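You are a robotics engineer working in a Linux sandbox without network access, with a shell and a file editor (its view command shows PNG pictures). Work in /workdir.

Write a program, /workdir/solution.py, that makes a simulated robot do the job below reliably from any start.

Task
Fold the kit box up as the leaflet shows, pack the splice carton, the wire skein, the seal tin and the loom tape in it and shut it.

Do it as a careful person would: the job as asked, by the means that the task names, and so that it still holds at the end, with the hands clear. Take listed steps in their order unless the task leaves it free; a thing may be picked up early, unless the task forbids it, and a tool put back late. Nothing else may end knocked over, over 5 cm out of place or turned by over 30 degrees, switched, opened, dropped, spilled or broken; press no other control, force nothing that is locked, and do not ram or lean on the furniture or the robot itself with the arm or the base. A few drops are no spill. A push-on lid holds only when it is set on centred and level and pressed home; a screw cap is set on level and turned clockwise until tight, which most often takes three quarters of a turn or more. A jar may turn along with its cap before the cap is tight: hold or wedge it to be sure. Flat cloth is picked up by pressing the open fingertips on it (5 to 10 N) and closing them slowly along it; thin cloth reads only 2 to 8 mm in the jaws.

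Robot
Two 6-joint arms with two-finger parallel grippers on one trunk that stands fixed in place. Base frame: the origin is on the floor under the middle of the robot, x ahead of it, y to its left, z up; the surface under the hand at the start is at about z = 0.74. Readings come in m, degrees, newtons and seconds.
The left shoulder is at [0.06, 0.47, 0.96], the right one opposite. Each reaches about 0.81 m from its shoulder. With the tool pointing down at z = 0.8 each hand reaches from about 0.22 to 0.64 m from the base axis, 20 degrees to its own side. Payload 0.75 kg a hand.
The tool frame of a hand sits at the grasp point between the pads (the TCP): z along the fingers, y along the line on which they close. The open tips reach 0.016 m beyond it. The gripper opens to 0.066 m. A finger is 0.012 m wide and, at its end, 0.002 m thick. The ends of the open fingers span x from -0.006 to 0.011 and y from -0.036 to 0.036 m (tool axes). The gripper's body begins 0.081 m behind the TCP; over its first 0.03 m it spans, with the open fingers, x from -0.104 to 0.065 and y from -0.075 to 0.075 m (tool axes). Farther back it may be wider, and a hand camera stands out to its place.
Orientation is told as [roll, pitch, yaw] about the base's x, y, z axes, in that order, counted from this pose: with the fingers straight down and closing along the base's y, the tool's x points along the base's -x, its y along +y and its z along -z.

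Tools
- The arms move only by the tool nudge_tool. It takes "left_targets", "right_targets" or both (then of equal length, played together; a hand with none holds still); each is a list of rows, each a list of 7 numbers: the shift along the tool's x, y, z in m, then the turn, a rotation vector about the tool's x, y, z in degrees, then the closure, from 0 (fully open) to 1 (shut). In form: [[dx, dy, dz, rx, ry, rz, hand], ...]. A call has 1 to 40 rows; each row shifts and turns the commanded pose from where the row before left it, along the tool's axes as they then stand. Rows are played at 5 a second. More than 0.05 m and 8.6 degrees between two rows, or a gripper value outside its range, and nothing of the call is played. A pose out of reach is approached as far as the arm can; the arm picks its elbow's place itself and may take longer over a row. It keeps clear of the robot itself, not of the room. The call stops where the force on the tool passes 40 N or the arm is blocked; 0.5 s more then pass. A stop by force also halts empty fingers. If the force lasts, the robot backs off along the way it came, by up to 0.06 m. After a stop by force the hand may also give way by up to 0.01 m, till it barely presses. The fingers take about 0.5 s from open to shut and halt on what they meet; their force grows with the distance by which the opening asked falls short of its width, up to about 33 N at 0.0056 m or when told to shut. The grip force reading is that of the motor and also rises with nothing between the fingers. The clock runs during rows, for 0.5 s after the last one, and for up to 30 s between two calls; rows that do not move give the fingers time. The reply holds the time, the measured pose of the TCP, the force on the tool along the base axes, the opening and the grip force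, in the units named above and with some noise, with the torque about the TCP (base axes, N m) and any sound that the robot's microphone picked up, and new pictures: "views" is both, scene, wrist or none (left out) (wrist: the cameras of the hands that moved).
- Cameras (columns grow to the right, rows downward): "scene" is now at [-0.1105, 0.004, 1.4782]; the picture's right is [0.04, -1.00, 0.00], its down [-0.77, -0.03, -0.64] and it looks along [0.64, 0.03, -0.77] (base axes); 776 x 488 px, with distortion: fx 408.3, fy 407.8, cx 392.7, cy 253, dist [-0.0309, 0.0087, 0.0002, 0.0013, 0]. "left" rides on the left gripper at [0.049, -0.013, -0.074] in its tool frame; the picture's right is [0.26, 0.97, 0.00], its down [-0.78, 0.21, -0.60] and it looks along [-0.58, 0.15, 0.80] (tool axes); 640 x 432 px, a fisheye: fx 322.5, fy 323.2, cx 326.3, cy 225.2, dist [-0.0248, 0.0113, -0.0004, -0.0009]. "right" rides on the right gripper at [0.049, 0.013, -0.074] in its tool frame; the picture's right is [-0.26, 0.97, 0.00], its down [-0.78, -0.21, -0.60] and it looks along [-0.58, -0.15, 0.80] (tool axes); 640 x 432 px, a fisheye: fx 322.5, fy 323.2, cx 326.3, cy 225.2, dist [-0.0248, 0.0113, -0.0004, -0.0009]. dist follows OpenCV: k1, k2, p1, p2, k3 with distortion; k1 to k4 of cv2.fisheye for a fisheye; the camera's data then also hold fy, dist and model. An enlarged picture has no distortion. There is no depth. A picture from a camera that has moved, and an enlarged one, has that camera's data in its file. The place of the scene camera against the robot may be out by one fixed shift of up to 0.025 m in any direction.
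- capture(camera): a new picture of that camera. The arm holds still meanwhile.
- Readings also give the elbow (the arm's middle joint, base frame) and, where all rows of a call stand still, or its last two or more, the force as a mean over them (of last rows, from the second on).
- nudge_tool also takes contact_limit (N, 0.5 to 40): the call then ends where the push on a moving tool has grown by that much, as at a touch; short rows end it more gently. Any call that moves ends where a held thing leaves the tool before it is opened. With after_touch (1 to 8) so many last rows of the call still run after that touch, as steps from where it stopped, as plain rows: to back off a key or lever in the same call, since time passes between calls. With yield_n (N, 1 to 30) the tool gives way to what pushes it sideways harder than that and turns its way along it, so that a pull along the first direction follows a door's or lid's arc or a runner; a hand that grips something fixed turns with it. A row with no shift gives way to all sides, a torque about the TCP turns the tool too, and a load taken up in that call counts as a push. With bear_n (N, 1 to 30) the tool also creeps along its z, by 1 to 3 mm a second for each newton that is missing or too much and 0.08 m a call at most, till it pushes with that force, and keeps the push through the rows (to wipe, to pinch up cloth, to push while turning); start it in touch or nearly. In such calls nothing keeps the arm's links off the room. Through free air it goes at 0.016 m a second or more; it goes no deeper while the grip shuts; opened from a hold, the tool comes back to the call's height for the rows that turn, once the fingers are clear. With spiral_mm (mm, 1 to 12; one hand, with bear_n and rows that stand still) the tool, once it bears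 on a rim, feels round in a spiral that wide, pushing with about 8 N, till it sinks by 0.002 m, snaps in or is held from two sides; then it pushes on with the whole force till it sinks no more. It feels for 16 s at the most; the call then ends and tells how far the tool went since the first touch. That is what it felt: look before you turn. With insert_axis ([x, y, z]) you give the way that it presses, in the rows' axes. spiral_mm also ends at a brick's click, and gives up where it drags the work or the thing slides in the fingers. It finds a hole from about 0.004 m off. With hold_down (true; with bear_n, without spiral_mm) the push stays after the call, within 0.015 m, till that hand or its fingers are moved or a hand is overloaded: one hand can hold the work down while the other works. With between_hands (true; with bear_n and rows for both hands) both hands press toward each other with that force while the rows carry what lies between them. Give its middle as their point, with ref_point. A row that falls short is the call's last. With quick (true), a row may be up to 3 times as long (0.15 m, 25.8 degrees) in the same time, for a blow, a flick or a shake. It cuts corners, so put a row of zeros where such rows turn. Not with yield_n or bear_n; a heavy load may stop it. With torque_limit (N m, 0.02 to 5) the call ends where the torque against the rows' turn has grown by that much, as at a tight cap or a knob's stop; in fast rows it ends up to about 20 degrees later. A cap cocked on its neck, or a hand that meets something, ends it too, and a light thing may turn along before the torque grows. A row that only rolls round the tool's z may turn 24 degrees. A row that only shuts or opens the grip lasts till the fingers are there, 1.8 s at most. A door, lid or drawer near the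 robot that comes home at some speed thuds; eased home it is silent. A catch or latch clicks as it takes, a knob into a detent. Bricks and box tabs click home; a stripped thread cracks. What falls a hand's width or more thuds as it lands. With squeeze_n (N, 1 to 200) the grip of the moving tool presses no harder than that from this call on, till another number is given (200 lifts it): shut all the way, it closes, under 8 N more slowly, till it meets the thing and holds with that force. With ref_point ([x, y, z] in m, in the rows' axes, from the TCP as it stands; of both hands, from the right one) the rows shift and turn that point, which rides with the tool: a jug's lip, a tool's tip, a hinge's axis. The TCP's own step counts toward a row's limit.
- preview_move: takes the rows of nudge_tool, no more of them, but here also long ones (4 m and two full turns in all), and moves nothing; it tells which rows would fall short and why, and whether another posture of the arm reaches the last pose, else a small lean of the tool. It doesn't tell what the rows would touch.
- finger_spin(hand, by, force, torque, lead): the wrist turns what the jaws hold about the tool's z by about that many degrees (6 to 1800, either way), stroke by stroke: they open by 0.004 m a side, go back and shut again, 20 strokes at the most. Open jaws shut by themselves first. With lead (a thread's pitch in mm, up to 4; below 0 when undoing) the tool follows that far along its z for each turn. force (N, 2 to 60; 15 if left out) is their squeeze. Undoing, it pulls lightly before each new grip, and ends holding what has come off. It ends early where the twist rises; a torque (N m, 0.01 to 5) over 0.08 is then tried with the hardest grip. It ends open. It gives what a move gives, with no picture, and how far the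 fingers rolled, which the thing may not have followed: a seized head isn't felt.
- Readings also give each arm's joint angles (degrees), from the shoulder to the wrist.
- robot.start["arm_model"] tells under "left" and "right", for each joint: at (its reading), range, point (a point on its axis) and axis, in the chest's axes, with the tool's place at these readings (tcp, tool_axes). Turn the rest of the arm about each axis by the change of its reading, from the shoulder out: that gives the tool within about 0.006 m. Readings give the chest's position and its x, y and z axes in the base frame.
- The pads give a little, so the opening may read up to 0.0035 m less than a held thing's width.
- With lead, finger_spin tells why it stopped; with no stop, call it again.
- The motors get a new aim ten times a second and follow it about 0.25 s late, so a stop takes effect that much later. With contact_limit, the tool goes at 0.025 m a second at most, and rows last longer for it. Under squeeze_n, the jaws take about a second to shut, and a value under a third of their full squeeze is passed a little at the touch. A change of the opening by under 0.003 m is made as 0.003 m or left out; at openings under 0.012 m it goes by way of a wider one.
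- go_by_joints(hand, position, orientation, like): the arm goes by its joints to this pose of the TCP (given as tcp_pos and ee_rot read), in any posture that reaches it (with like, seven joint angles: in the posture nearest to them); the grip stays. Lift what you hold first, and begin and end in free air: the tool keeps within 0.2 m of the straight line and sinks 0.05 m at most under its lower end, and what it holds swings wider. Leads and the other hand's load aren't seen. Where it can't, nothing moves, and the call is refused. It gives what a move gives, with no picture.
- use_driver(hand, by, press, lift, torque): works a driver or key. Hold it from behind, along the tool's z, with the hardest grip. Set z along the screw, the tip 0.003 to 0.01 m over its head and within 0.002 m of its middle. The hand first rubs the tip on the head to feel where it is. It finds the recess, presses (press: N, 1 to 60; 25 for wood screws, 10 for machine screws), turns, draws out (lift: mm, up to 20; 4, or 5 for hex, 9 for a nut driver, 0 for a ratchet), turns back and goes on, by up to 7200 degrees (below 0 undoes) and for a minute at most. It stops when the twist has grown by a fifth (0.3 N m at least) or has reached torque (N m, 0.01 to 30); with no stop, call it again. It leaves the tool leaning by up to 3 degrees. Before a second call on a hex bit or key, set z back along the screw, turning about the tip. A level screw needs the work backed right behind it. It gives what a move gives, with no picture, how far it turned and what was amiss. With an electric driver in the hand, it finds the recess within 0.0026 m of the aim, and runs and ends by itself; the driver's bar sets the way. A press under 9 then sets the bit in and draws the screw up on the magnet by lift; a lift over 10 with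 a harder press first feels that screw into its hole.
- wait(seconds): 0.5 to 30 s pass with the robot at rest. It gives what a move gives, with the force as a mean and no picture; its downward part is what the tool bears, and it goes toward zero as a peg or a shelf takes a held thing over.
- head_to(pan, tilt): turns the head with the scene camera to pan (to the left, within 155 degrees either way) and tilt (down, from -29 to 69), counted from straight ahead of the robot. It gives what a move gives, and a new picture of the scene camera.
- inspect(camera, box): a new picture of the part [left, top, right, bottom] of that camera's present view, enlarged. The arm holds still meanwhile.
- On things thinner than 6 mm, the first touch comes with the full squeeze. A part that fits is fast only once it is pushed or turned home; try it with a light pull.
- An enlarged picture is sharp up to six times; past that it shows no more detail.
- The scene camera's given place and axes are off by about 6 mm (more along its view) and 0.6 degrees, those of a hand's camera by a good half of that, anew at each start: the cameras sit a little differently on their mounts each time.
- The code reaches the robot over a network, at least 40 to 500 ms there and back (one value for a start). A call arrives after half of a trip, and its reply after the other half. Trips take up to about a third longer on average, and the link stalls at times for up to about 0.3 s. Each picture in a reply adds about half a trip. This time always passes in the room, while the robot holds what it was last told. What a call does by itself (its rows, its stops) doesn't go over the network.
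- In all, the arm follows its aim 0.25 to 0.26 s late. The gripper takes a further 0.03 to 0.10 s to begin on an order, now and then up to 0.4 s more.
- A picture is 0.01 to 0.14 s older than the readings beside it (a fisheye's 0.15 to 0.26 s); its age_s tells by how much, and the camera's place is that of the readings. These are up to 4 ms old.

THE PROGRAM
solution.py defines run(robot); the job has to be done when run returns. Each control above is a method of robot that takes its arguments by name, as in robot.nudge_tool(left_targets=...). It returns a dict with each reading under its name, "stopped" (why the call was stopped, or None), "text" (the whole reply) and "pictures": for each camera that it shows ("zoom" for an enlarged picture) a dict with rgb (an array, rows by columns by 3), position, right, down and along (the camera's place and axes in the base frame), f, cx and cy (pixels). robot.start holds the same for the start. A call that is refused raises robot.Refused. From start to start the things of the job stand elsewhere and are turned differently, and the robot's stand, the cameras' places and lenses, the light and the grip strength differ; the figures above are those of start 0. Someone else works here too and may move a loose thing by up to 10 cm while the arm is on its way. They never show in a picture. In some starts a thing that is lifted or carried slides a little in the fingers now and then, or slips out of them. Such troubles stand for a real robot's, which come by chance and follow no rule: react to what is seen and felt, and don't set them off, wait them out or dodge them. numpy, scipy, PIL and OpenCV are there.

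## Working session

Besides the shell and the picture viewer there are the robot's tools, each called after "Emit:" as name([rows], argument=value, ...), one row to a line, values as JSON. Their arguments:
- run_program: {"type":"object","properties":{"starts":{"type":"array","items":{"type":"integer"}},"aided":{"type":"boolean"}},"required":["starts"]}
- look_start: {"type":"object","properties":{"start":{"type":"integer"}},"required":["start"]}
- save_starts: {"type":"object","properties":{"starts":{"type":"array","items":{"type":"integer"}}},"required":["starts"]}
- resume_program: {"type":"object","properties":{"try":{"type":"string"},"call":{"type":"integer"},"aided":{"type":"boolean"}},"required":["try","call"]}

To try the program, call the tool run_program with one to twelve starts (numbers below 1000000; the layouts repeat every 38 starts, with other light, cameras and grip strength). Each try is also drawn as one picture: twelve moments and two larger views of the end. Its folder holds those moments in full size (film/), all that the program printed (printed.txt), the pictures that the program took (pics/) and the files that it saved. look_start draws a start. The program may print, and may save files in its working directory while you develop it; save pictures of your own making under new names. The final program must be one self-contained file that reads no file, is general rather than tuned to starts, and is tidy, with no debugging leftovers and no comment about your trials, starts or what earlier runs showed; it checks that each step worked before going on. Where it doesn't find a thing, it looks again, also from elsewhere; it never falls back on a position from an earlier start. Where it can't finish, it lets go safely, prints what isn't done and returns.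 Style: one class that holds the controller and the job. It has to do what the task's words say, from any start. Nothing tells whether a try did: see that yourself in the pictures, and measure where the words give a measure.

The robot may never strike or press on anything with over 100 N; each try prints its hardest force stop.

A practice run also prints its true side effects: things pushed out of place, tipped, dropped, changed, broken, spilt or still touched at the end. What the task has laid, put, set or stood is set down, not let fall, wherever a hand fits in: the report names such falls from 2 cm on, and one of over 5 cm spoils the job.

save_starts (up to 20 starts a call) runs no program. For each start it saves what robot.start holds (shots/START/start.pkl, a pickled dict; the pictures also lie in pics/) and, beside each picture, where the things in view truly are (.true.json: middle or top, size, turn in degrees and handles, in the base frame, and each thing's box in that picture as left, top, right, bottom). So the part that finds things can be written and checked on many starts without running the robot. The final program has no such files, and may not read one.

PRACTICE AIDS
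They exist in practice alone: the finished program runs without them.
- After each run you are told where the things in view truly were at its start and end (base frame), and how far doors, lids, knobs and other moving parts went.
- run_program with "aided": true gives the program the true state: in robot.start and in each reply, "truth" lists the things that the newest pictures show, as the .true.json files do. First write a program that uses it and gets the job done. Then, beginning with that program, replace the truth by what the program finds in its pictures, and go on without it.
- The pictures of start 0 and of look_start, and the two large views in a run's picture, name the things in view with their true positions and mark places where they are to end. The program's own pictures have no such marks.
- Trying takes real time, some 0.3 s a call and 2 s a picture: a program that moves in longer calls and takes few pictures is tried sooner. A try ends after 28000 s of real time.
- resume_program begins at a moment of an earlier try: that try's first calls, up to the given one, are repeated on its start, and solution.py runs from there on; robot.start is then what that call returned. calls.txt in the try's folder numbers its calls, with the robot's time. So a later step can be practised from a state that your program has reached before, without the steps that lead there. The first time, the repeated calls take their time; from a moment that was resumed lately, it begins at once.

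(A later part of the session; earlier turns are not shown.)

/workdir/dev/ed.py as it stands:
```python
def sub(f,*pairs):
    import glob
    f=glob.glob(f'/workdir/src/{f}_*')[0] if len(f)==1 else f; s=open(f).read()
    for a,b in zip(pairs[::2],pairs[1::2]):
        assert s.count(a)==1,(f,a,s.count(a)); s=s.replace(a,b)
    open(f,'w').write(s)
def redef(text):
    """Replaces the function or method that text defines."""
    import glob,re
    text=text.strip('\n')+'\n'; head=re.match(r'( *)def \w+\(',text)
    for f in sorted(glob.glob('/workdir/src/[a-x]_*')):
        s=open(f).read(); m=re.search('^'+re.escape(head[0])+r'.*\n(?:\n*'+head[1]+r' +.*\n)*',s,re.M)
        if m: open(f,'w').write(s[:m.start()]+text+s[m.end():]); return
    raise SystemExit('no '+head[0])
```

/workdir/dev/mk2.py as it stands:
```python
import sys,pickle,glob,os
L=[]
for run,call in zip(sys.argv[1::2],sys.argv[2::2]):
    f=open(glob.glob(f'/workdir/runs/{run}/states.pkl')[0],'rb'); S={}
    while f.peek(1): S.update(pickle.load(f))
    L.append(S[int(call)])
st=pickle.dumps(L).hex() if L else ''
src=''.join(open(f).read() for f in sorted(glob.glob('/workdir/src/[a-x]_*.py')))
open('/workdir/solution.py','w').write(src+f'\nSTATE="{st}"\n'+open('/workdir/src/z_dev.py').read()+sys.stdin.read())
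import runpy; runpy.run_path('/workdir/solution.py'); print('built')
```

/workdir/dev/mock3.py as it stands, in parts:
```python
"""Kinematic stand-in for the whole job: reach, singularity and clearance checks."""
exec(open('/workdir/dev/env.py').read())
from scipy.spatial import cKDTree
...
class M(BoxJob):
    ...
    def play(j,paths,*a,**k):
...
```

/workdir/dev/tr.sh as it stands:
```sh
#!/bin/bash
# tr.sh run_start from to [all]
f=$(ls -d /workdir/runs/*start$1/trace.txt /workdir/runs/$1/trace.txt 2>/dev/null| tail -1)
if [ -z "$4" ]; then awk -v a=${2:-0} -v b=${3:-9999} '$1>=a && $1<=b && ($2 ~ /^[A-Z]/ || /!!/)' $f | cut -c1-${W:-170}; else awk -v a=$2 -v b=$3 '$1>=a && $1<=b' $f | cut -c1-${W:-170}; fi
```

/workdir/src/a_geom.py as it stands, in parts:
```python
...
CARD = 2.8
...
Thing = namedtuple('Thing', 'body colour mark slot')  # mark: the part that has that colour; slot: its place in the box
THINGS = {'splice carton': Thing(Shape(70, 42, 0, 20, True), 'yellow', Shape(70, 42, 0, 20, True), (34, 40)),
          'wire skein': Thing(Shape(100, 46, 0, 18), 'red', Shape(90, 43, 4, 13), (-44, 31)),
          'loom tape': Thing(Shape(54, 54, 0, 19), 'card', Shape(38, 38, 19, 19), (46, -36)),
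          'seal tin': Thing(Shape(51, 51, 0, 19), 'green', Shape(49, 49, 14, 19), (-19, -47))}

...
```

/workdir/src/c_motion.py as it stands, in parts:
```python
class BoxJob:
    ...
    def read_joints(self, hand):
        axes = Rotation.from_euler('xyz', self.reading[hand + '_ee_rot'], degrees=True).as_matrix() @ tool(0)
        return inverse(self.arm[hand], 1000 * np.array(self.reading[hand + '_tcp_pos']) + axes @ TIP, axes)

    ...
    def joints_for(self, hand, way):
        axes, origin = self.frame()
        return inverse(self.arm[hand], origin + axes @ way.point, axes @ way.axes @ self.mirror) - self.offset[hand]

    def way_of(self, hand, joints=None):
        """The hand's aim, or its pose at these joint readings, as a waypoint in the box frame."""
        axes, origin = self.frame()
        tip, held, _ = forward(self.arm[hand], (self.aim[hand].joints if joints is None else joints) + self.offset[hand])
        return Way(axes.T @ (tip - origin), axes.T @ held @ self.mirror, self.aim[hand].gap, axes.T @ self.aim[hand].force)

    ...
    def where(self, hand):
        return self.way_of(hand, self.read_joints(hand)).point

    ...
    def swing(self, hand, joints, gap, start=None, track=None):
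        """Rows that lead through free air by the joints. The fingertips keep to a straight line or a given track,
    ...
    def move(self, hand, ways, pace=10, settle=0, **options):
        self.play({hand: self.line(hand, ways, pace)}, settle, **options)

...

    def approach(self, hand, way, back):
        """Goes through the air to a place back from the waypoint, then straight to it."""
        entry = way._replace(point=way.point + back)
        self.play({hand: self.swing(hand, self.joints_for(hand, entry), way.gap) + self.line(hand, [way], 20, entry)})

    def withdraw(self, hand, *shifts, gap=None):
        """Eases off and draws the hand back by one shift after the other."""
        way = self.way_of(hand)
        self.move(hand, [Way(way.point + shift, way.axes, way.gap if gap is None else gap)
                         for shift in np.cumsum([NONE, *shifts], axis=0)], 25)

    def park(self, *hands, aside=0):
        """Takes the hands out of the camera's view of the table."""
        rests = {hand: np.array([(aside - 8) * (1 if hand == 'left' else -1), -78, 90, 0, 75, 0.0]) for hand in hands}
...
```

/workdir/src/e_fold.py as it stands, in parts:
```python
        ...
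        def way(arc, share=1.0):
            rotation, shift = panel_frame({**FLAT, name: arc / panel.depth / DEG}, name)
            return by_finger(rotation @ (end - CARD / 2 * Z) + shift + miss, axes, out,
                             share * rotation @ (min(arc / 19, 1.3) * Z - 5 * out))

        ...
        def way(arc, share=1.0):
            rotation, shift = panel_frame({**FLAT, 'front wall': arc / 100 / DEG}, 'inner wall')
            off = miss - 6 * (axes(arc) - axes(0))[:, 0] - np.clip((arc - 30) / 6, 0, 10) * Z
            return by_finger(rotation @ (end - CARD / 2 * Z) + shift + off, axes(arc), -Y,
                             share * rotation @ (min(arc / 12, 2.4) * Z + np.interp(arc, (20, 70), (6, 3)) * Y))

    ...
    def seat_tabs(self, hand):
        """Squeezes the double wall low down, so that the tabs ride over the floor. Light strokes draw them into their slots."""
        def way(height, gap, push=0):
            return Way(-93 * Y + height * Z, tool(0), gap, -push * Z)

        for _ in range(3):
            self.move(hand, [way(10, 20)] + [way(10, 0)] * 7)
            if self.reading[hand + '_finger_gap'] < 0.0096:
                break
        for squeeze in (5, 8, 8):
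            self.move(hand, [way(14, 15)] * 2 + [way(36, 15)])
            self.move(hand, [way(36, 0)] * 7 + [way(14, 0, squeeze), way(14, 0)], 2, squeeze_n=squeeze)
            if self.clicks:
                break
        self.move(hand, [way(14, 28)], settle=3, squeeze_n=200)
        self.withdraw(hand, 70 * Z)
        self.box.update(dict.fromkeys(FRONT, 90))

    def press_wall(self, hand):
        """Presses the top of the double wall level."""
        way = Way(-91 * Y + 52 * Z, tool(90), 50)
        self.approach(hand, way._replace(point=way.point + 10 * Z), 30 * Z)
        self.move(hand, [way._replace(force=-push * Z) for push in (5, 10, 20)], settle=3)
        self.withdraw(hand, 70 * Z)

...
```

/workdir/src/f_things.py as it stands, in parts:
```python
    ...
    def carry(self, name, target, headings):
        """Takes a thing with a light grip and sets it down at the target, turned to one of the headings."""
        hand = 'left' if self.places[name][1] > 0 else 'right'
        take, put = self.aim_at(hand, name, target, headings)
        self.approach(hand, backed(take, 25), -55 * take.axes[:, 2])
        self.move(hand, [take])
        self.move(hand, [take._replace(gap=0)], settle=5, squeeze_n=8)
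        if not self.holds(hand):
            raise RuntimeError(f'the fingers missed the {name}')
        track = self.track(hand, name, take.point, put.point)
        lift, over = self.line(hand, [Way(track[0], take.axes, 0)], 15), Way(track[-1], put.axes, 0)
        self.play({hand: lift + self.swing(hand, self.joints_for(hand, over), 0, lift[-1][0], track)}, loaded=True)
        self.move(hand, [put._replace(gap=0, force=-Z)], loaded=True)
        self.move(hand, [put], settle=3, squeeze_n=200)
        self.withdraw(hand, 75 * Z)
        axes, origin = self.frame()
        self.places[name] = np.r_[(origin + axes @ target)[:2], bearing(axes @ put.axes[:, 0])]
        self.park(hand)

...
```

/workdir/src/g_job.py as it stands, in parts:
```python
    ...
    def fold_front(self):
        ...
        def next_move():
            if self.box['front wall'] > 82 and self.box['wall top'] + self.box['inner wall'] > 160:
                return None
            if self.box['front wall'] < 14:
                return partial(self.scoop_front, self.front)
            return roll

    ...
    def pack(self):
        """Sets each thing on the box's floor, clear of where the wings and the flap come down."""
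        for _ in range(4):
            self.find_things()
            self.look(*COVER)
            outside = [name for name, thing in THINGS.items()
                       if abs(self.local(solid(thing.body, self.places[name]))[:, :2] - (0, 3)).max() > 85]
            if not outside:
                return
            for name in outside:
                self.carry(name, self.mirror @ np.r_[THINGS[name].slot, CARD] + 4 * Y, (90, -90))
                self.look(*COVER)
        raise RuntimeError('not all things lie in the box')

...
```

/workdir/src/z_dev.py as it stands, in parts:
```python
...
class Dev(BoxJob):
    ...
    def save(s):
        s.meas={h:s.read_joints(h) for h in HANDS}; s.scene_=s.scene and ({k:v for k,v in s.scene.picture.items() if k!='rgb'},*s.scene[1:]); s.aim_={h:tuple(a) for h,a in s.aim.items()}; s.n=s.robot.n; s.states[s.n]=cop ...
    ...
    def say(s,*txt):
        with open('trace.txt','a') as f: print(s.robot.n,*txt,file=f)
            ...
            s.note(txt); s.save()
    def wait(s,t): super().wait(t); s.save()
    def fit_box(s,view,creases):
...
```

Emit:
resume_program(try="runs/084_start7", call=183, aided=true)

```text
start 7: the program ran to its end; ended at 460 s after 26 calls; force stops 0; side effects: rk box is still touched; picture: runs/091_start7/film.png
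truly, at the start (base frame, m): kit box middle [0.482, 0.149, 0.741], turned 167.0 degrees; splice carton middle [0.591, -0.21, 0.75], turned -167.0 degrees; kit box inside top [0.481, 0.147, 0.743], turned 167.0 degrees; wire skein middle [0.396, 0.413, 0.749], turned 136.0 degrees; seal tin middle [0.525, -0.34, 0.749], turned 68.0 degrees; loom tape middle [0.363, -0.283, 0.749], turned 13.0 degrees; kit box right side middle [0.369, 0.176, 0.741], turned to 0.0 degrees (shut 90.0, open 0.0); kit box right front ear middle [0.398, 0.295, 0.741], turned to -0.0 degrees (shut 90.0, open 0.0); kit box right back ear middle [0.341, 0.059, 0.741], turned to 0.0 degrees (shut 90.0, open 0.0); kit box front wall middle [0.51, 0.267, 0.741], turned to -0.0 degrees (shut 90.0, open 0.0); kit box back wall middle [0.453, 0.032, 0.741], turned to 0.0 degrees (shut 90.0, open 0.0); kit box wall top middle [0.516, 0.293, 0.741], turned to 0.0 degrees (shut 90.0, open 0.0); kit box right lid wing middle [0.323, -0.059, 0.741], turned to 0.0 degrees (shut 90.0, open 0.0); kit box lid flap middle [0.401, -0.189, 0.741], turned to 0.0 degrees (shut 90.0, open 0.0); kit box inner wall middle [0.522, 0.319, 0.741], turned to 0.0 degrees (shut 90.0, open 0.0); kit box lid middle [0.427, -0.081, 0.741], turned to 0.0 degrees (shut 90.0, open 0.0)
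truly, at the end (base frame, m): kit box middle [0.415, 0.039, 0.741], turned 178.0 degrees; splice carton middle [0.629, -0.403, 0.75], turned 166.0 degrees; kit box inside top [0.415, 0.037, 0.743], turned 178.0 degrees; wire skein middle [0.396, 0.413, 0.749], turned 136.0 degrees; loom tape middle [0.619, -0.309, 0.749], turned -7.0 degrees; kit box back wall middle [0.412, -0.082, 0.741], turned to 0.0 degrees (shut 90.0, open 0.0); kit box right back ear middle [0.348, -0.052, 0.766], turned to 91.6 degrees (shut 90.0, open 0.0); kit box left back ear middle [0.478, -0.059, 0.766], turned to 84.9 degrees (shut 90.0, open 0.0); kit box right side middle [0.323, 0.041, 0.766], turned to 89.0 degrees (shut 90.0, open 0.0); kit box left side middle [0.507, 0.036, 0.766], turned to 89.0 degrees (shut 90.0, open 0.0); kit box inner wall middle [0.417, 0.128, 0.766], turned to 93.5 degrees (shut 90.0, open 0.0); kit box wall top middle [0.418, 0.132, 0.79], turned to 85.7 degrees (shut 90.0, open 0.0); kit box front wall middle [0.418, 0.136, 0.766], turned to 89.4 degrees (shut 90.0, open 0.0); kit box right front ear middle [0.355, 0.134, 0.766], turned to 89.6 degrees (shut 90.0, open 0.0); kit box left front ear middle [0.48, 0.131, 0.766], turned to 89.6 degrees (shut 90.0, open 0.0); kit box lid middle [0.409, -0.197, 0.741], turned to -0.0 degrees (shut 90.0, open 0.0)
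truly, parts that move: kit box right side turns from 90 (shut) to 0 (open) degrees: 0 at the start, 0 to 89 on the way, 89 at the end; kit box right front ear turns from 90 (shut) to 0 (open) degrees: -0 at the start, -0 to 117.6 on the way, 89.6 at the end; kit box right back ear turns from 90 (shut) to 0 (open) degrees: 0 at the start, 0 to 91.6 on the way, 91.6 at the end; kit box front wall turns from 90 (shut) to 0 (open) degrees: -0 at the start, -0 to 92.8 on the way, 89.4 at the end; kit box back wall turns from 90 (shut) to 0 (open) degrees: 0 at the start, 0 to 0 on the way, 0 at the end; kit box wall top turns from 90 (shut) to 0 (open) degrees: 0 at the start, 0 to 85.7 on the way, 85.7 at the end; kit box right lid wing turns from 90 (shut) to 0 (open) degrees: 0 at the start, 0 to 0 on the way, 0 at the end; kit box lid flap turns from 90 (shut) to 0 (open) degrees: 0 at the start, 0 to 0 on the way, 0 at the end
every row is in reach
[np.float64(0.42092708877538554), np.float64(0.41929685018203067), np.float64(1.0002492959206088)] [-0.2 -3.1 -8. ] [0.4219, 0.4183, 0.9961] [-0.9, -3.0, -7.8] 446.9
time_s: 447.8
left_tcp_pos: [0.4202, 0.4204, 0.9956]
left_ee_rot: [-0.3, -2.5, -7.8]
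left_wrist_force: [0.3, -1.1, -0.3]
left_torque: [-0.01, -0.07, 0.01]
left_finger_gap: 0.0499
left_finger_force: 0.0
left_joint angles: [7.6, 0.4, 0.0, 102.0, 0.4, 75.1, -0.3]
left_elbow: [0.1211, 0.4621, 1.2601]
chest position: [-0.0003, 0.0, 0.96]
chest axes: [[1.0, 0.0, 0.0003], [0.0, 1.0, 0.0], [-0.0003, 0.0, 1.0]]
head pan, tilt: [0.0, 52.1]
```

```bash
cd /workdir; W=150 dev/tr.sh 7 180 262 a
```

```text
183 DO roll_front
184   approac l -2,-209,19 e-2,2,1 F-2,1,1 g22.9 | 
185   roll_fr l -1,-86,67 e-1,0,2 F-2,3,4 g45.0 | iW=13 wT=29 fW=93 ffE=101 nfE=118
186   roll_fr l -2,-81,36 e-2,3,1 F2,-2,7 g46.2 | wT=84 fW=86 ffE=106 nfE=93 nS=88 fS=89
188   roll_fr l -1,-85,11 e-1,0,1 F-4,2,4 g26.4 | iW=85 fW=88 wT=73 nfE=89 ffE=89
188 DO seat_tabs
189   seat_ta l 0,-93,11 e0,0,1 F2,-1,-5 g8.4 | iW=109 fW=90
190   seat_ta l 0,-94,37 e0,-1,1 F0,0,-2 g15.5 | wT=70
191   seat_ta l 3,-93,26 e3,0,12 F-4,4,2 g8.7 | wT=79 iW=101 X=415
192   seat_ta l 1,-95,37 e1,-2,1 F0,-1,-2 g14.9 | 
193   seat_ta l 2,-94,23 e2,-1,9 F-4,5,0 g8.7 !!['heard: click, click'] | 
194   seat_ta l 5,-91,25 e5,2,11 F0,-1,0 g27.9 | iW=100
195   withdra l 1,-95,86 e1,-2,2 F0,0,-2 g27.9 | 
195 DO press_wall
196   approac l 0,-91,64 e0,0,2 F0,0,2 g49.9 | 
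197   press_w l -3,-93,51 e-3,-2,-1 F3,-4,26 g49.3 | wT=84 iW=95
198   withdra l 0,-93,123 e0,-2,1 F0,0,-2 g49.9 | wT=86 iW=93
199   park l -4,-382,238 e-2,0,-2 F4,-1,0 g49.9 | 
200   approac l -1,-89,122 e-1,1,2 F0,-1,2 g49.9 | 
201   approac l -41,-349,61 e-1,1,1 F0,0,1 g49.9 | 
202   approac l 149,-299,60 e-1,1,0 F1,0,1 g49.9 | 
203   park l -4,-381,238 e-2,1,-1 F3,0,0 g49.9 | 
206   approac l -3,-91,114 e-3,-1,-6 F0,0,1 g49.9 | 
207   approac l -44,-352,56 e-4,-2,-4 F1,0,1 g49.9 | 
208   approac l 146,-302,52 e-4,-2,-8 F1,0,2 g49.9 | 
209   park l -5,-380,235 e-3,2,-4 F3,-1,0 g49.9 | 
```

```bash
cd /workdir && grep -E "park|!!" runs/084_start31/trace.txt | awk '$1>205' | cut -c1-210 | head -40; sed -n 189,196p runs/091_start7/calls.txt | cut -c1-300
```

```text
207   park r 23,-368,242 e0,0,0 F3,0,1 g66.0 | 
212   park r 25,-370,239 e-1,-1,-2 F-2,0,0 g0.0 | 
225   park r 26,-370,240 e-1,-1,-1 F1,0,-1 g65.8 | 
228   press_w r -4,-90,51 e-4,1,-1 F2,1,29 g49.6 !!['heard: click, click'] | wT=90 iW=89
231   park l -39,466,239 e-3,0,-2 F0,1,-3 g0.0 r 28,-367,240 e-2,1,-2 F3,1,0 g49.8 | 
245   park l 11,341,239 e1,-1,-2 F0,0,0 g36.4 | 
252   park l -1,344,239 e1,0,-2 F4,-1,1 g39.8 | 
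259   park l -3,342,238 e-1,0,-3 F-2,1,0 g39.8 | 
276   park l -4,344,237 e-2,0,-3 F-1,0,-2 g65.8 | 
293   park l 3,343,237 e-3,-1,-4 F-3,0,-1 g65.8 | 
304   park l 10,341,238 e0,-1,-3 F1,0,0 g35.5 | bW=38 LI=6
311   park l 9,341,237 e0,1,-4 F3,0,1 g39.8 | bW=38 LI=7
315   park r -130,-340,240 e-2,4,-2 F0,0,-2 g28.4 | LI=10
328   park r -137,-346,240 e0,4,-1 F3,0,0 g51.2 | 
338   park l 215,412,236 e0,1,-5 F0,0,-2 g55.3 | 
348   park r -133,-348,241 e-1,2,0 F3,1,0 g62.7 | 
358   park r -133,-346,240 e-2,4,-2 F0,0,-1 g60.2 | 
363   park l 265,562,235 e-2,1,-6 F-2,-2,-1 g55.3 r -215,-486,236 e-6,5,-5 F-2,1,0 g60.2 | bW=37 LI=5
367   park l 101,303,241 e-1,1,1 F-2,1,-1 g55.3 r -122,-185,241 e-2,4,0 F-2,-2,-1 g60.2 | LI=10 bW=34
376   park l 214,414,240 e1,1,0 F1,1,1 g66.0 r -131,-347,240 e-1,3,-1 F0,0,2 g66.0 | 
380   park l 268,560,234 e1,-1,-7 F-2,-1,0 g66.0 r -209,-485,238 e0,6,-3 F-1,0,-2 g66.0 | bW=38 LI=5
384   park l 100,303,240 e-1,1,-1 F-2,1,0 g66.0 r -122,-186,240 e-3,3,-2 F-2,-1,-1 g66.0 | LI=10 bW=34
189 406.4 s nudge_tool
190 408.0 s nudge_tool
191 413.4 s nudge_tool
192 415.2 s nudge_tool
193 420.4 s nudge_tool
194 421.9 s nudge_tool
195 423.4 s nudge_tool
196 427.0 s nudge_tool
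```

```bash
cd /workdir && python3 - <<'E'
import sys,re; sys.path.insert(0,'/workdir/dev')
from ed import *
redef('''
    def approach(self, hand, way, back):
        """Goes through the air to a place back from the waypoint, then straight to it."""
        self.play({hand: self.swing(hand, self.joints_for(hand, way._replace(point=way.point + back)), way.gap)}, 1)
        self.trim(hand)
        self.move(hand, [way], 20)

    def trim(self, hand):
        """A stop shifts the robot's commanded pose. A hand at rest in free air shows by how much."""
        aim, miss = self.aim[hand], np.linalg.norm(self.where(hand) - self.way_of(hand).point)
        if 2.5 < miss < 20:
            self.aim[hand] = aim._replace(sent=aim.sent + (1 - 1.5 / miss) * (self.read_joints(hand) - aim.joints))
''')
sub('f','''        self.move(hand, [put._replace(gap=0, force=-Z)], loaded=True)
''','''        self.trim(hand)
        self.move(hand, [put._replace(gap=0, force=-Z)], loaded=True)
''')
sub('e','''            self.move(hand, [way(36, 0)] * 7 + [way(14, 0, squeeze), way(14, 0)], 2, squeeze_n=squeeze)
''','''            self.move(hand, [way(36, 0)], settle=6, squeeze_n=squeeze)
            self.move(hand, [way(14, 0, squeeze), way(14, 0)], 2)
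''',"for push in (5, 10, 20)], settle=3)","for push in (5, 10, 22)], settle=6)")
sub('g',"self.mirror @ np.r_[THINGS[name].slot, CARD] + 4 * Y","self.mirror @ np.r_[THINGS[name].slot, CARD] + 4 * Y",
"self.box['inner wall'] > 160:","self.box['inner wall'] > 160 and self.clicks:")
sub('a',"(34, 40))","(34, 36))","(-44, 31))","(-44, 27))","(46, -36))","(46, -40))","(-19, -47))","(-19, -51))")
sub('z',"    def wait(s,t)","""    def trim(s,h):
        a=s.aim[h]; super().trim(h)
        if a is not s.aim[h]: s.say('trim',h,s.read_joints(h)-a.joints); s.save()
    def wait(s,t)""")
E
python3 dev/mock3.py 6 7 11 30 | tail -12
echo 'def run(robot): Dev(robot).go(patience=1)' | python3 dev/mk2.py
```

```text
6 e=339 l=750 808s ok set kein [660 438]; set tape [ 423 -399]; set  tin [ 612 -398]; leave_box:item tin 3
7 e=294 l=630 762s ok set rton [ 633 -453]; set tape [ 627 -357]; set  tin [ 627 -270]
11 e=213 l=603 786s ok set rton [ 600 -348]; set kein [348 423]; set tape [ 591 -444]; set  tin [ 519 -471]; hold:plat 10; carry:leaf 1
30 e=207 l=600 749s ok set kein [615 341]; set  tin [ 549 -399]; lever_side:leaf 8; leave_box:item tin 5
built
```

Emit:
run_program(starts=[23,31,7,6], aided=true)

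```text
start 23: the program ran to its end; ended at 772 s after 415 calls; force stops 0; side effects: rk tape on the floor; rk tape was dropped, not set down; loom tape was let fall 71 cm into its place; picture: runs/092_start23/film.png
truly, at the start (base frame, m): kit box middle [0.432, -0.057, 0.741], turned -1.0 degrees; splice carton middle [0.453, -0.357, 0.75], turned 33.0 degrees; kit box inside top [0.432, -0.056, 0.743], turned -1.0 degrees; wire skein middle [0.481, 0.477, 0.749], turned 26.0 degrees; seal tin middle [0.55, -0.429, 0.749], turned 114.0 degrees; loom tape middle [0.636, -0.446, 0.749], turned 163.0 degrees; kit box left back ear middle [0.319, 0.066, 0.741], turned to 0.0 degrees (shut 90.0, open 0.0); kit box back wall middle [0.435, 0.063, 0.741], turned to -0.0 degrees (shut 90.0, open 0.0); kit box left side middle [0.316, -0.054, 0.741], turned to 0.0 degrees (shut 90.0, open 0.0); kit box inner wall middle [0.427, -0.232, 0.741], turned to 0.0 degrees (shut 90.0, open 0.0); kit box left lid wing middle [0.332, 0.185, 0.741], turned to 0.0 degrees (shut 90.0, open 0.0); kit box wall top middle [0.428, -0.206, 0.741], turned to -0.0 degrees (shut 90.0, open 0.0); kit box lid middle [0.438, 0.179, 0.741], turned to 0.0 degrees (shut 90.0, open 0.0); kit box left front ear middle [0.313, -0.177, 0.741], turned to -0.0 degrees (shut 90.0, open 0.0); kit box front wall middle [0.429, -0.178, 0.741], turned to -0.0 degrees (shut 90.0, open 0.0); kit box right back ear middle [0.55, 0.06, 0.741], turned to 0.0 degrees (shut 90.0, open 0.0)
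truly, at the end (base frame, m): kit box middle [0.331, 0.107, 0.742], turned 23.0 degrees; splice carton middle [0.411, -0.007, 0.75], turned 114.0 degrees; kit box inside top [0.331, 0.109, 0.743], turned 23.0 degrees; wire skein middle [0.279, 0.123, 0.752], turned -68.0 degrees; seal tin middle [0.506, -0.405, 0.749], turned 82.0 degrees; kit box right lid wing middle [0.337, 0.314, 0.851], turned to 95.6 degrees (shut 90.0, open 0.0); kit box lid flap middle [0.23, 0.347, 0.92], turned to 52.4 degrees (shut 90.0, open 0.0); kit box lid middle [0.254, 0.291, 0.836], turned to 9.4 degrees (shut 90.0, open 0.0); kit box right back ear middle [0.355, 0.219, 0.766], turned to 88.2 degrees (shut 90.0, open 0.0); kit box left lid wing middle [0.18, 0.248, 0.851], turned to 96.3 degrees (shut 90.0, open 0.0); kit box back wall middle [0.286, 0.214, 0.756], turned to 36.3 degrees (shut 90.0, open 0.0); kit box right side middle [0.416, 0.143, 0.766], turned to 89.2 degrees (shut 90.0, open 0.0); kit box left back ear middle [0.236, 0.167, 0.766], turned to 91.6 degrees (shut 90.0, open 0.0); kit box wall top middle [0.367, 0.021, 0.79], turned to 87.9 degrees (shut 90.0, open 0.0); kit box left side middle [0.246, 0.072, 0.766], turned to 89.2 degrees (shut 90.0, open 0.0); kit box inner wall middle [0.366, 0.024, 0.766], turned to 91.3 degrees (shut 90.0, open 0.0)
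truly, parts that move: kit box left back ear turns from 90 (shut) to 0 (open) degrees: 0 at the start, -37.8 to 162.4 on the way, 91.6 at the end; kit box back wall turns from 90 (shut) to 0 (open) degrees: -0 at the start, -0.1 to 36.3 on the way, 36.3 at the end; kit box left side turns from 90 (shut) to 0 (open) degrees: 0 at the start, 0 to 149.1 on the way, 89.2 at the end; kit box inner wall turns from 90 (shut) to 0 (open) degrees: 0 at the start, 0 to 110.7 on the way, 91.3 at the end; kit box left lid wing turns from 90 (shut) to 0 (open) degrees: 0 at the start, 0 to 171.6 on the way, 96.3 at the end; kit box wall top turns from 90 (shut) to 0 (open) degrees: -0 at the start, -0.1 to 97.2 on the way, 87.9 at the end; kit box lid turns from 90 (shut) to 0 (open) degrees: 0 at the start, -3.1 to 28.5 on the way, 9.4 at the end; kit box left front ear turns from 90 (shut) to 0 (open) degrees: -0 at the start, -38 to 160 on the way, 89.6 at the end
Trouble in packing the things: not in sight: loom tape.
Trouble in packing the things: not in sight: loom tape.
gave up at 415

start 31: the program ran to its end; ended at 841 s after 429 calls; force stops 0; side effects: none; picture: runs/092_start31/film.png
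truly, at the start (base frame, m): kit box middle [0.451, -0.024, 0.741], turned -8.0 degrees; splice carton middle [0.64, -0.116, 0.75], turned -78.0 degrees; kit box inside top [0.451, -0.022, 0.743], turned -8.0 degrees; wire skein middle [0.503, 0.432, 0.749], turned -124.0 degrees; seal tin middle [0.451, -0.295, 0.749], turned 120.0 degrees; loom tape middle [0.573, -0.319, 0.749], turned 100.0 degrees; kit box inner wall middle [0.426, -0.197, 0.741], turned to 0.0 degrees (shut 90.0, open 0.0); kit box wall top middle [0.429, -0.17, 0.741], turned to -0.0 degrees (shut 90.0, open 0.0); kit box left front ear middle [0.319, -0.128, 0.741], turned to -0.0 degrees (shut 90.0, open 0.0); kit box front wall middle [0.433, -0.143, 0.741], turned to -0.0 degrees (shut 90.0, open 0.0); kit box left back ear middle [0.354, 0.112, 0.741], turned to 0.0 degrees (shut 90.0, open 0.0); kit box right front ear middle [0.548, -0.162, 0.741], turned to -0.0 degrees (shut 90.0, open 0.0); kit box left side middle [0.337, -0.007, 0.741], turned to 0.0 degrees (shut 90.0, open 0.0); kit box left lid wing middle [0.381, 0.229, 0.741], turned to 0.0 degrees (shut 90.0, open 0.0); kit box back wall middle [0.469, 0.096, 0.741], turned to -0.0 degrees (shut 90.0, open 0.0); kit box right side middle [0.566, -0.041, 0.741], turned to 0.0 degrees (shut 90.0, open 0.0)
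truly, at the end (base frame, m): kit box middle [0.408, -0.049, 0.741], turned 25.0 degrees; splice carton middle [0.424, -0.001, 0.753], turned -65.0 degrees; kit box inside top [0.408, -0.048, 0.743], turned 25.0 degrees; wire skein middle [0.357, -0.039, 0.752], turned 115.0 degrees; seal tin middle [0.411, -0.098, 0.752], turned -146.0 degrees; loom tape middle [0.464, -0.06, 0.752], turned -169.0 degrees; kit box lid flap middle [0.293, 0.193, 0.913], turned to 52.4 degrees (shut 90.0, open 0.0); kit box right lid wing middle [0.402, 0.162, 0.847], turned to 96.6 degrees (shut 90.0, open 0.0); kit box lid middle [0.321, 0.135, 0.831], turned to 9.6 degrees (shut 90.0, open 0.0); kit box wall top middle [0.448, -0.134, 0.79], turned to 88.4 degrees (shut 90.0, open 0.0); kit box left lid wing middle [0.249, 0.089, 0.847], turned to 97.0 degrees (shut 90.0, open 0.0); kit box front wall middle [0.45, -0.137, 0.766], turned to 89.4 degrees (shut 90.0, open 0.0); kit box inner wall middle [0.447, -0.13, 0.766], turned to 90.7 degrees (shut 90.0, open 0.0); kit box left side middle [0.325, -0.089, 0.766], turned to 89.2 degrees (shut 90.0, open 0.0); kit box right back ear middle [0.427, 0.063, 0.766], turned to 88.8 degrees (shut 90.0, open 0.0); kit box back wall middle [0.358, 0.056, 0.755], turned to 33.6 degrees (shut 90.0, open 0.0)
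truly, parts that move: kit box inner wall turns from 90 (shut) to 0 (open) degrees: 0 at the start, 0 to 111.2 on the way, 90.7 at the end; kit box wall top turns from 90 (shut) to 0 (open) degrees: -0 at the start, -0.1 to 97.3 on the way, 88.4 at the end; kit box left front ear turns from 90 (shut) to 0 (open) degrees: -0 at the start, -34 to 157.5 on the way, 89.6 at the end; kit box front wall turns from 90 (shut) to 0 (open) degrees: -0 at the start, -0 to 92.1 on the way, 89.4 at the end; kit box left back ear turns from 90 (shut) to 0 (open) degrees: 0 at the start, -33.4 to 161.2 on the way, 91.2 at the end; kit box right front ear turns from 90 (shut) to 0 (open) degrees: -0 at the start, -33.7 to 155.9 on the way, 89.6 at the end; kit box left side turns from 90 (shut) to 0 (open) degrees: 0 at the start, 0 to 148 on the way, 89.2 at the end; kit box left lid wing turns from 90 (shut) to 0 (open) degrees: 0 at the start, 0 to 172 on the way, 97 at the end
Trouble in packing the things: not in sight: seal tin.
Trouble in packing the things: not in sight: seal tin.
gave up at 429

start 7: the program ran to its end; ended at 821 s after 420 calls; force stops 0; side effects: none; picture: runs/092_start7/film.png
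truly, at the start (base frame, m): kit box middle [0.482, 0.149, 0.741], turned 167.0 degrees; splice carton middle [0.591, -0.21, 0.75], turned -167.0 degrees; kit box inside top [0.481, 0.147, 0.743], turned 167.0 degrees; wire skein middle [0.396, 0.413, 0.749], turned 136.0 degrees; seal tin middle [0.525, -0.34, 0.749], turned 68.0 degrees; loom tape middle [0.363, -0.283, 0.749], turned 13.0 degrees; kit box right side middle [0.369, 0.176, 0.741], turned to 0.0 degrees (shut 90.0, open 0.0); kit box right front ear middle [0.398, 0.295, 0.741], turned to -0.0 degrees (shut 90.0, open 0.0); kit box right back ear middle [0.341, 0.059, 0.741], turned to 0.0 degrees (shut 90.0, open 0.0); kit box front wall middle [0.51, 0.267, 0.741], turned to -0.0 degrees (shut 90.0, open 0.0); kit box back wall middle [0.453, 0.032, 0.741], turned to 0.0 degrees (shut 90.0, open 0.0); kit box wall top middle [0.516, 0.293, 0.741], turned to 0.0 degrees (shut 90.0, open 0.0); kit box right lid wing middle [0.323, -0.059, 0.741], turned to 0.0 degrees (shut 90.0, open 0.0); kit box lid flap middle [0.401, -0.189, 0.741], turned to 0.0 degrees (shut 90.0, open 0.0); kit box inner wall middle [0.522, 0.319, 0.741], turned to 0.0 degrees (shut 90.0, open 0.0); kit box lid middle [0.427, -0.081, 0.741], turned to 0.0 degrees (shut 90.0, open 0.0)
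truly, at the end (base frame, m): kit box middle [0.41, 0.021, 0.741], turned -179.0 degrees; kit box inside top [0.41, 0.02, 0.743], turned -179.0 degrees; wire skein middle [0.364, 0.043, 0.752], turned 90.0 degrees; kit box wall top middle [0.409, 0.115, 0.79], turned to 88.2 degrees (shut 90.0, open 0.0); kit box front wall middle [0.409, 0.118, 0.766], turned to 89.4 degrees (shut 90.0, open 0.0); kit box inner wall middle [0.409, 0.111, 0.766], turned to 91.0 degrees (shut 90.0, open 0.0); kit box lid flap middle [0.409, 0.107, 0.764], turned to 85.9 degrees (shut 90.0, open 0.0); kit box right front ear middle [0.347, 0.114, 0.766], turned to 89.6 degrees (shut 90.0, open 0.0); kit box back wall middle [0.412, -0.076, 0.766], turned to 87.9 degrees (shut 90.0, open 0.0); kit box right back ear middle [0.347, -0.073, 0.766], turned to 90.1 degrees (shut 90.0, open 0.0)
truly, parts that move: kit box right side turns from 90 (shut) to 0 (open) degrees: 0 at the start, 0 to 150.2 on the way, 89.1 at the end; kit box right front ear turns from 90 (shut) to 0 (open) degrees: -0 at the start, -43.1 to 155.5 on the way, 89.6 at the end; kit box right back ear turns from 90 (shut) to 0 (open) degrees: 0 at the start, -42.6 to 162 on the way, 90.1 at the end; kit box front wall turns from 90 (shut) to 0 (open) degrees: -0 at the start, -0 to 92.3 on the way, 89.4 at the end; kit box back wall turns from 90 (shut) to 0 (open) degrees: 0 at the start, 0 to 90.6 on the way, 87.9 at the end; kit box wall top turns from 90 (shut) to 0 (open) degrees: 0 at the start, 0 to 97.2 on the way, 88.2 at the end; kit box right lid wing turns from 90 (shut) to 0 (open) degrees: 0 at the start, -0.6 to 172 on the way, 95.9 at the end; kit box lid flap turns from 90 (shut) to 0 (open) degrees: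 0 at the start, -2.5 to 111.7 on the way, 85.9 at the end
The box is folded, packed and shut.

start 6: the program ran to its end; ended at 531 s after 275 calls; force stops 1, the hardest at 41 N; side effects: rk box is still touched; rk box front is still touched; rk box inner is still touched; picture: runs/092_start6/film.png
truly, at the start (base frame, m): kit box middle [0.506, 0.009, 0.741], turned -12.0 degrees; splice carton middle [0.518, -0.403, 0.75], turned -83.0 degrees; kit box inside top [0.507, 0.011, 0.743], turned -12.0 degrees; wire skein middle [0.414, 0.434, 0.749], turned 155.0 degrees; seal tin middle [0.506, -0.29, 0.749], turned 58.0 degrees; loom tape middle [0.426, -0.368, 0.749], turned -85.0 degrees; kit box left side middle [0.394, 0.034, 0.741], turned to 0.0 degrees (shut 90.0, open 0.0); kit box inner wall middle [0.469, -0.162, 0.741], turned to 0.0 degrees (shut 90.0, open 0.0); kit box left front ear middle [0.367, -0.085, 0.741], turned to -0.0 degrees (shut 90.0, open 0.0); kit box left back ear middle [0.42, 0.152, 0.741], turned to 0.0 degrees (shut 90.0, open 0.0); kit box wall top middle [0.475, -0.135, 0.741], turned to -0.0 degrees (shut 90.0, open 0.0); kit box front wall middle [0.481, -0.109, 0.741], turned to -0.0 degrees (shut 90.0, open 0.0); kit box back wall middle [0.532, 0.127, 0.741], turned to -0.0 degrees (shut 90.0, open 0.0); kit box right front ear middle [0.593, -0.135, 0.741], turned to -0.0 degrees (shut 90.0, open 0.0); kit box left lid wing middle [0.455, 0.266, 0.741], turned to 0.0 degrees (shut 90.0, open 0.0); kit box right side middle [0.619, -0.016, 0.741], turned to 0.0 degrees (shut 90.0, open 0.0)
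truly, at the end (base frame, m): kit box middle [0.437, -0.05, 0.741], turned 0.0 degrees; splice carton middle [0.518, -0.403, 0.75], turned -83.0 degrees; kit box inside top [0.437, -0.048, 0.743], turned 0.0 degrees; wire skein middle [0.662, 0.434, 0.749], turned 138.0 degrees; seal tin middle [0.615, -0.4, 0.749], turned 48.0 degrees; loom tape middle [0.422, -0.4, 0.749], turned -90.0 degrees; kit box wall top middle [0.437, -0.143, 0.79], turned to 79.7 degrees (shut 90.0, open 0.0); kit box inner wall middle [0.437, -0.117, 0.784], turned to 26.8 degrees (shut 90.0, open 0.0); kit box front wall middle [0.437, -0.146, 0.766], turned to 90.7 degrees (shut 90.0, open 0.0); kit box back wall middle [0.438, 0.071, 0.741], turned to 0.0 degrees (shut 90.0, open 0.0); kit box right front ear middle [0.5, -0.136, 0.765], turned to 106.1 degrees (shut 90.0, open 0.0); kit box left back ear middle [0.373, 0.042, 0.766], turned to 92.5 degrees (shut 90.0, open 0.0); kit box right back ear middle [0.502, 0.045, 0.765], turned to 84.8 degrees (shut 90.0, open 0.0); kit box left front ear middle [0.374, -0.14, 0.766], turned to 96.2 degrees (shut 90.0, open 0.0); kit box left side middle [0.345, -0.05, 0.766], turned to 88.5 degrees (shut 90.0, open 0.0); kit box right side middle [0.528, -0.051, 0.766], turned to 91.6 degrees (shut 90.0, open 0.0)
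truly, parts that move: kit box left side turns from 90 (shut) to 0 (open) degrees: 0 at the start, 0 to 147 on the way, 88.5 at the end; kit box inner wall turns from 90 (shut) to 0 (open) degrees: 0 at the start, 0 to 27 on the way, 26.8 at the end; kit box left front ear turns from 90 (shut) to 0 (open) degrees: -0 at the start, -30.8 to 151.5 on the way, 96.2 at the end; kit box left back ear turns from 90 (shut) to 0 (open) degrees: 0 at the start, -29.1 to 164 on the way, 92.5 at the end; kit box wall top turns from 90 (shut) to 0 (open) degrees: -0 at the start, -0.1 to 79.7 on the way, 79.7 at the end; kit box front wall turns from 90 (shut) to 0 (open) degrees: -0 at the start, -0 to 93.5 on the way, 90.7 at the end; kit box back wall turns from 90 (shut) to 0 (open) degrees: -0 at the start, -0 to -0 on the way, 0 at the end; kit box right front ear turns from 90 (shut) to 0 (open) degrees: -0 at the start, -6.4 to 150.5 on the way, 106.1 at the end
Trouble in making room: the fingers missed the seal tin.
Trouble in rolling the front wall over its ears: a move was cut short (stopped in row 8 (right hand): the force on the tool passed its limit at 41 N (the readings are from after the stop); the commanded pose is now the measured one).
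gave up at 275
```

```bash
cd /workdir; grep -n "STEP packing" runs/092_start23/trace.txt | head -1; W=170 dev/tr.sh 23 335 392 a | grep -v park | head -70
```

```text
358:316 STEP packing the things t=649
335   approac l 411,173,84 e1,1,-2 F0,0,1 g65.9 | 
336   approac l 418,174,31 e1,2,1 F-2,0,2 g65.9 | 
337   carry l 419,174,5 e0,2,-1 F-4,1,1 g65.9 | 
338   carry l 420,174,4 e0,1,-2 F-5,1,1 g45.4 | 
339   carry l -45,33,67 e-1,2,-4 F2,-2,-2 g45.4 | 
339 trim left [-0.5  0.3  0.4  1.  -0.4 -1. ]
340   carry l -44,33,10 e0,2,1 F-1,0,1 g45.4 | 
341   carry l -43,30,11 e1,-1,3 F-1,2,-1 g55.3 | 
342   withdra l -41,32,84 e3,1,0 F0,0,-2 g55.3 | 
344 LOOK 0.004 X=334(+3) Y=112(+5) YA=23(+1) bW=32(-5) LI=15(+6) FL=50(-2)
344 DO carry loom tape
344 DO rake loom tape
345   approac r 70,-630,80 e0,1,-1 F-4,0,1 g0.0 | 
346   approac r 70,-630,32 e0,0,1 F0,0,1 g0.0 | 
347   bear r 65,-629,12 e-5,2,-7 F1,0,3 g0.0 | 
348   bear r 50,-622,11 e-1,1,-1 F6,0,2 g0.0 | 
349   bear r 27,-614,8 e-1,1,-3 F5,0,1 g0.0 | 
350   bear r 5,-605,8 e1,1,-3 F4,1,2 g0.0 | 
351   bear r -19,-597,8 e0,0,-3 F4,0,1 g0.0 | 
352   withdra r -20,-596,79 e-1,1,-2 F0,0,-2 g0.0 | 
355 THINGS tape [ 556.  -446.  -621.7]  tin [ 523.3 -404.9  742.5] rton [417.7  -3.1 110.5] kein [281.5 128.3 112.5]
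355 DO rake loom tape
356   approac r -13,-600,81 e3,1,0 F-3,1,1 g0.0 | 
356 trim right [ 0.1  0.6 -1.1  0.4  0.6 -0.1]
357   approac r -17,-599,32 e0,1,1 F1,0,0 g0.0 | 
358   bear r -21,-598,14 e-4,3,-5 F1,0,1 g0.0 | 
359   bear r -38,-592,11 e-2,1,-3 F4,0,0 g0.0 | 
360   bear r -62,-584,8 e-3,1,-3 F4,0,1 g0.0 | 
361   bear r -87,-575,8 e-4,2,-3 F2,1,-1 g0.0 | 
362   bear r -108,-567,7 e-2,0,-4 F2,0,0 g0.0 | 
363   withdra r -108,-567,80 e-2,1,-1 F-1,-1,-2 g0.0 | 
366 THINGS tape [ 465.5 -453.3  712.5]  tin [ 517.  -398.6  652.5] rton [417.5  -3.2 110.8] kein [281.4 128.3 112.7]
366 DO rake loom tape
367   approac r -103,-574,81 e-1,-2,0 F-2,0,0 g0.0 | 
367 trim right [-0.5 -0.2  0.2  0.3 -0.4 -0.7]
368   approac r -105,-572,31 e-2,-1,0 F1,0,2 g0.0 | 
369   bear r -108,-570,14 e-5,2,-5 F-1,0,2 g0.0 | 
370   bear r -125,-564,11 e-4,1,-4 F3,0,0 g0.0 | 
371   bear r -146,-556,10 e-1,0,-1 F3,-1,1 g0.0 | 
372   bear r -170,-546,10 e-2,0,-1 F3,0,1 g0.0 | 
373   bear r -192,-537,10 e0,1,-1 F3,0,2 g0.0 | 
374   withdra r -192,-537,78 e0,1,-3 F0,0,-3 g0.0 | 
377 THINGS tape [ 377.2 -457.6 -592.5]  tin [ 516.9 -398.7  712.5] rton [417.6  -3.1 110.3] kein [281.5 128.3 112.5]
377 DO rake loom tape
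378   approac r -184,-540,81 e1,1,0 F1,-1,0 g0.0 | 
379   approac r -185,-540,31 e1,1,0 F0,0,1 g0.0 | 
380   bear r -188,-539,17 e-2,2,-2 F0,0,2 g0.0 | 
381   bear r -205,-532,15 e-1,1,-2 F3,0,-1 g0.0 | 
382   bear r -230,-521,14 e-2,3,-1 F2,0,-2 g0.0 | 
383   bear r -252,-511,12 e-2,4,-2 F3,-1,-2 g0.0 | 
384   bear r -275,-503,9 e-1,4,-2 F2,0,-2 g0.0 | 
385   withdra r -274,-503,80 e0,4,-1 F0,0,-1 g0.0 !!['heard: thud'] | 
```

View /workdir/runs/092_start7/film.png

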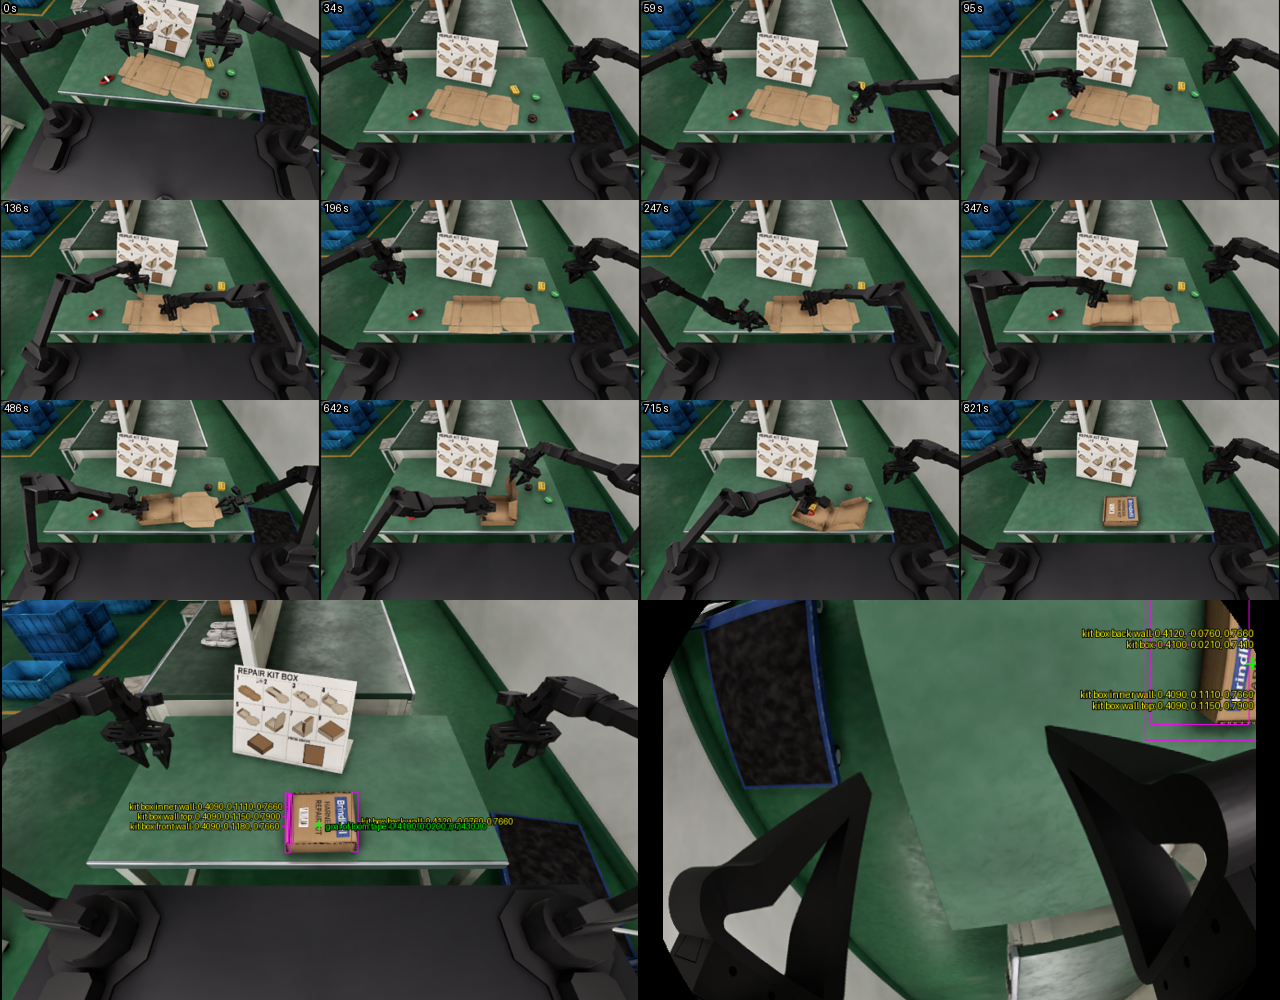

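```bash
cd /workdir && W=170 dev/tr.sh 23 310 334 a; ls runs/092_start23/pics/*.png | sed -n '85,130p' | xargs -n1 basename | tr '\n' ' '
```

```text
310   bend l -22,236,199 e-2,0,1 F3,-1,0 g1.8 | FL=55 bW=40
311   withdra l -22,219,251 e-2,0,1 F0,0,-2 g39.8 | FL=53 LI=10 bW=35
312   park l 0,346,242 e-1,2,0 F3,0,1 g39.8 | LI=12
313 LOOK 0.008 X=416(+3) Y=76(+4) YA=-0(+2) bW=35(+1) LI=11(-1) FL=48(-5) fWi=98 nWi=94
314   leave_b r -21,-89,21 e-1,4,1 F2,3,0 g8.5 | X=396 Y=-52 YA=24
315   withdra r -22,-92,91 e-2,1,1 F0,0,-2 g28.4 | 
316   park r -125,-336,242 e-3,2,-1 F1,0,-1 g28.4 | LI=9
316 STEP packing the things t=649
319 THINGS rton [ 463.6 -409.7   29.1] tape [ 647.4 -438.6 -729.1]  tin [ 561.6 -422.9  832.8] kein [650.3 434.2  29.4]
320 LOOK 0.010 X=401(+5) Y=-46(+6) YA=24(+1) bW=27(-8) LI=19(+10) FL=40(-12)
320 DO carry splice carton
321   aim_at r -107,-354,96 e-2,4,1 F0,-1,0 g66.1 | 
321 AIM splice carton [ 463.1 -408.9   29.2] [([0.454, -0.416, 0.75], 29.0)] -> [34.  40.   8.8] lean 7
322   approac r -106,-354,85 e-2,3,0 F1,0,1 g66.1 | 
322 trim right [-0.  -0.4  0.8  1.  -0.3 -0.4]
323   approac r -98,-354,30 e-1,2,-1 F-2,0,1 g66.1 | 
324   carry r -92,-353,6 e1,3,0 F-2,-1,1 g66.1 | 
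325   carry r -90,-354,6 e3,3,0 F-2,-1,4 g41.2 | 
326   carry r 34,41,29 e0,1,-1 F-2,-4,0 g41.2 | X=331 Y=106 bW=39 LI=7
327   carry r 32,40,5 e-2,0,-4 F-1,-2,2 g41.2 | bW=41 LI=3
328   carry r 36,41,11 e2,1,2 F1,4,-1 g51.1 | LI=2
329   withdra r 35,38,83 e1,-2,-1 F1,0,-2 g51.1 | bW=43
330   park r -123,-342,240 e-1,0,-3 F3,1,0 g51.1 | LI=9 bW=36
331 LOOK 0.023 X=337(+6) Y=106(-1) YA=23(+1) bW=26(-10) LI=20(+11) FL=40(-12)
332 LOOK 0.004 X=334(+3) Y=112(+5) YA=23(+1) bW=30(-6) LI=16(+7) FL=50(-2)
333 LOOK 0.004 X=334(+3) Y=112(+5) YA=23(+1) bW=32(-5) LI=15(+6) FL=50(-2)
333 DO carry wire skein
334   aim_at l 409,170,94 e2,1,-1 F-4,1,0 g65.9 | 
334 AIM wire skein [650.6 436.7  29.2] [([0.656, 0.428, 0.749], 29.0)] -> [-44.   31.    8.8] lean 7
445_zoom.png 446_zoom.png 447_zoom.png 448_zoom.png 454_zoom.png 455_zoom.png 456_zoom.png 458_zoom.png 459_zoom.png 460_zoom.png 462_zoom.png 463_zoom.png 464_zoom.png 465_zoom.png 
```

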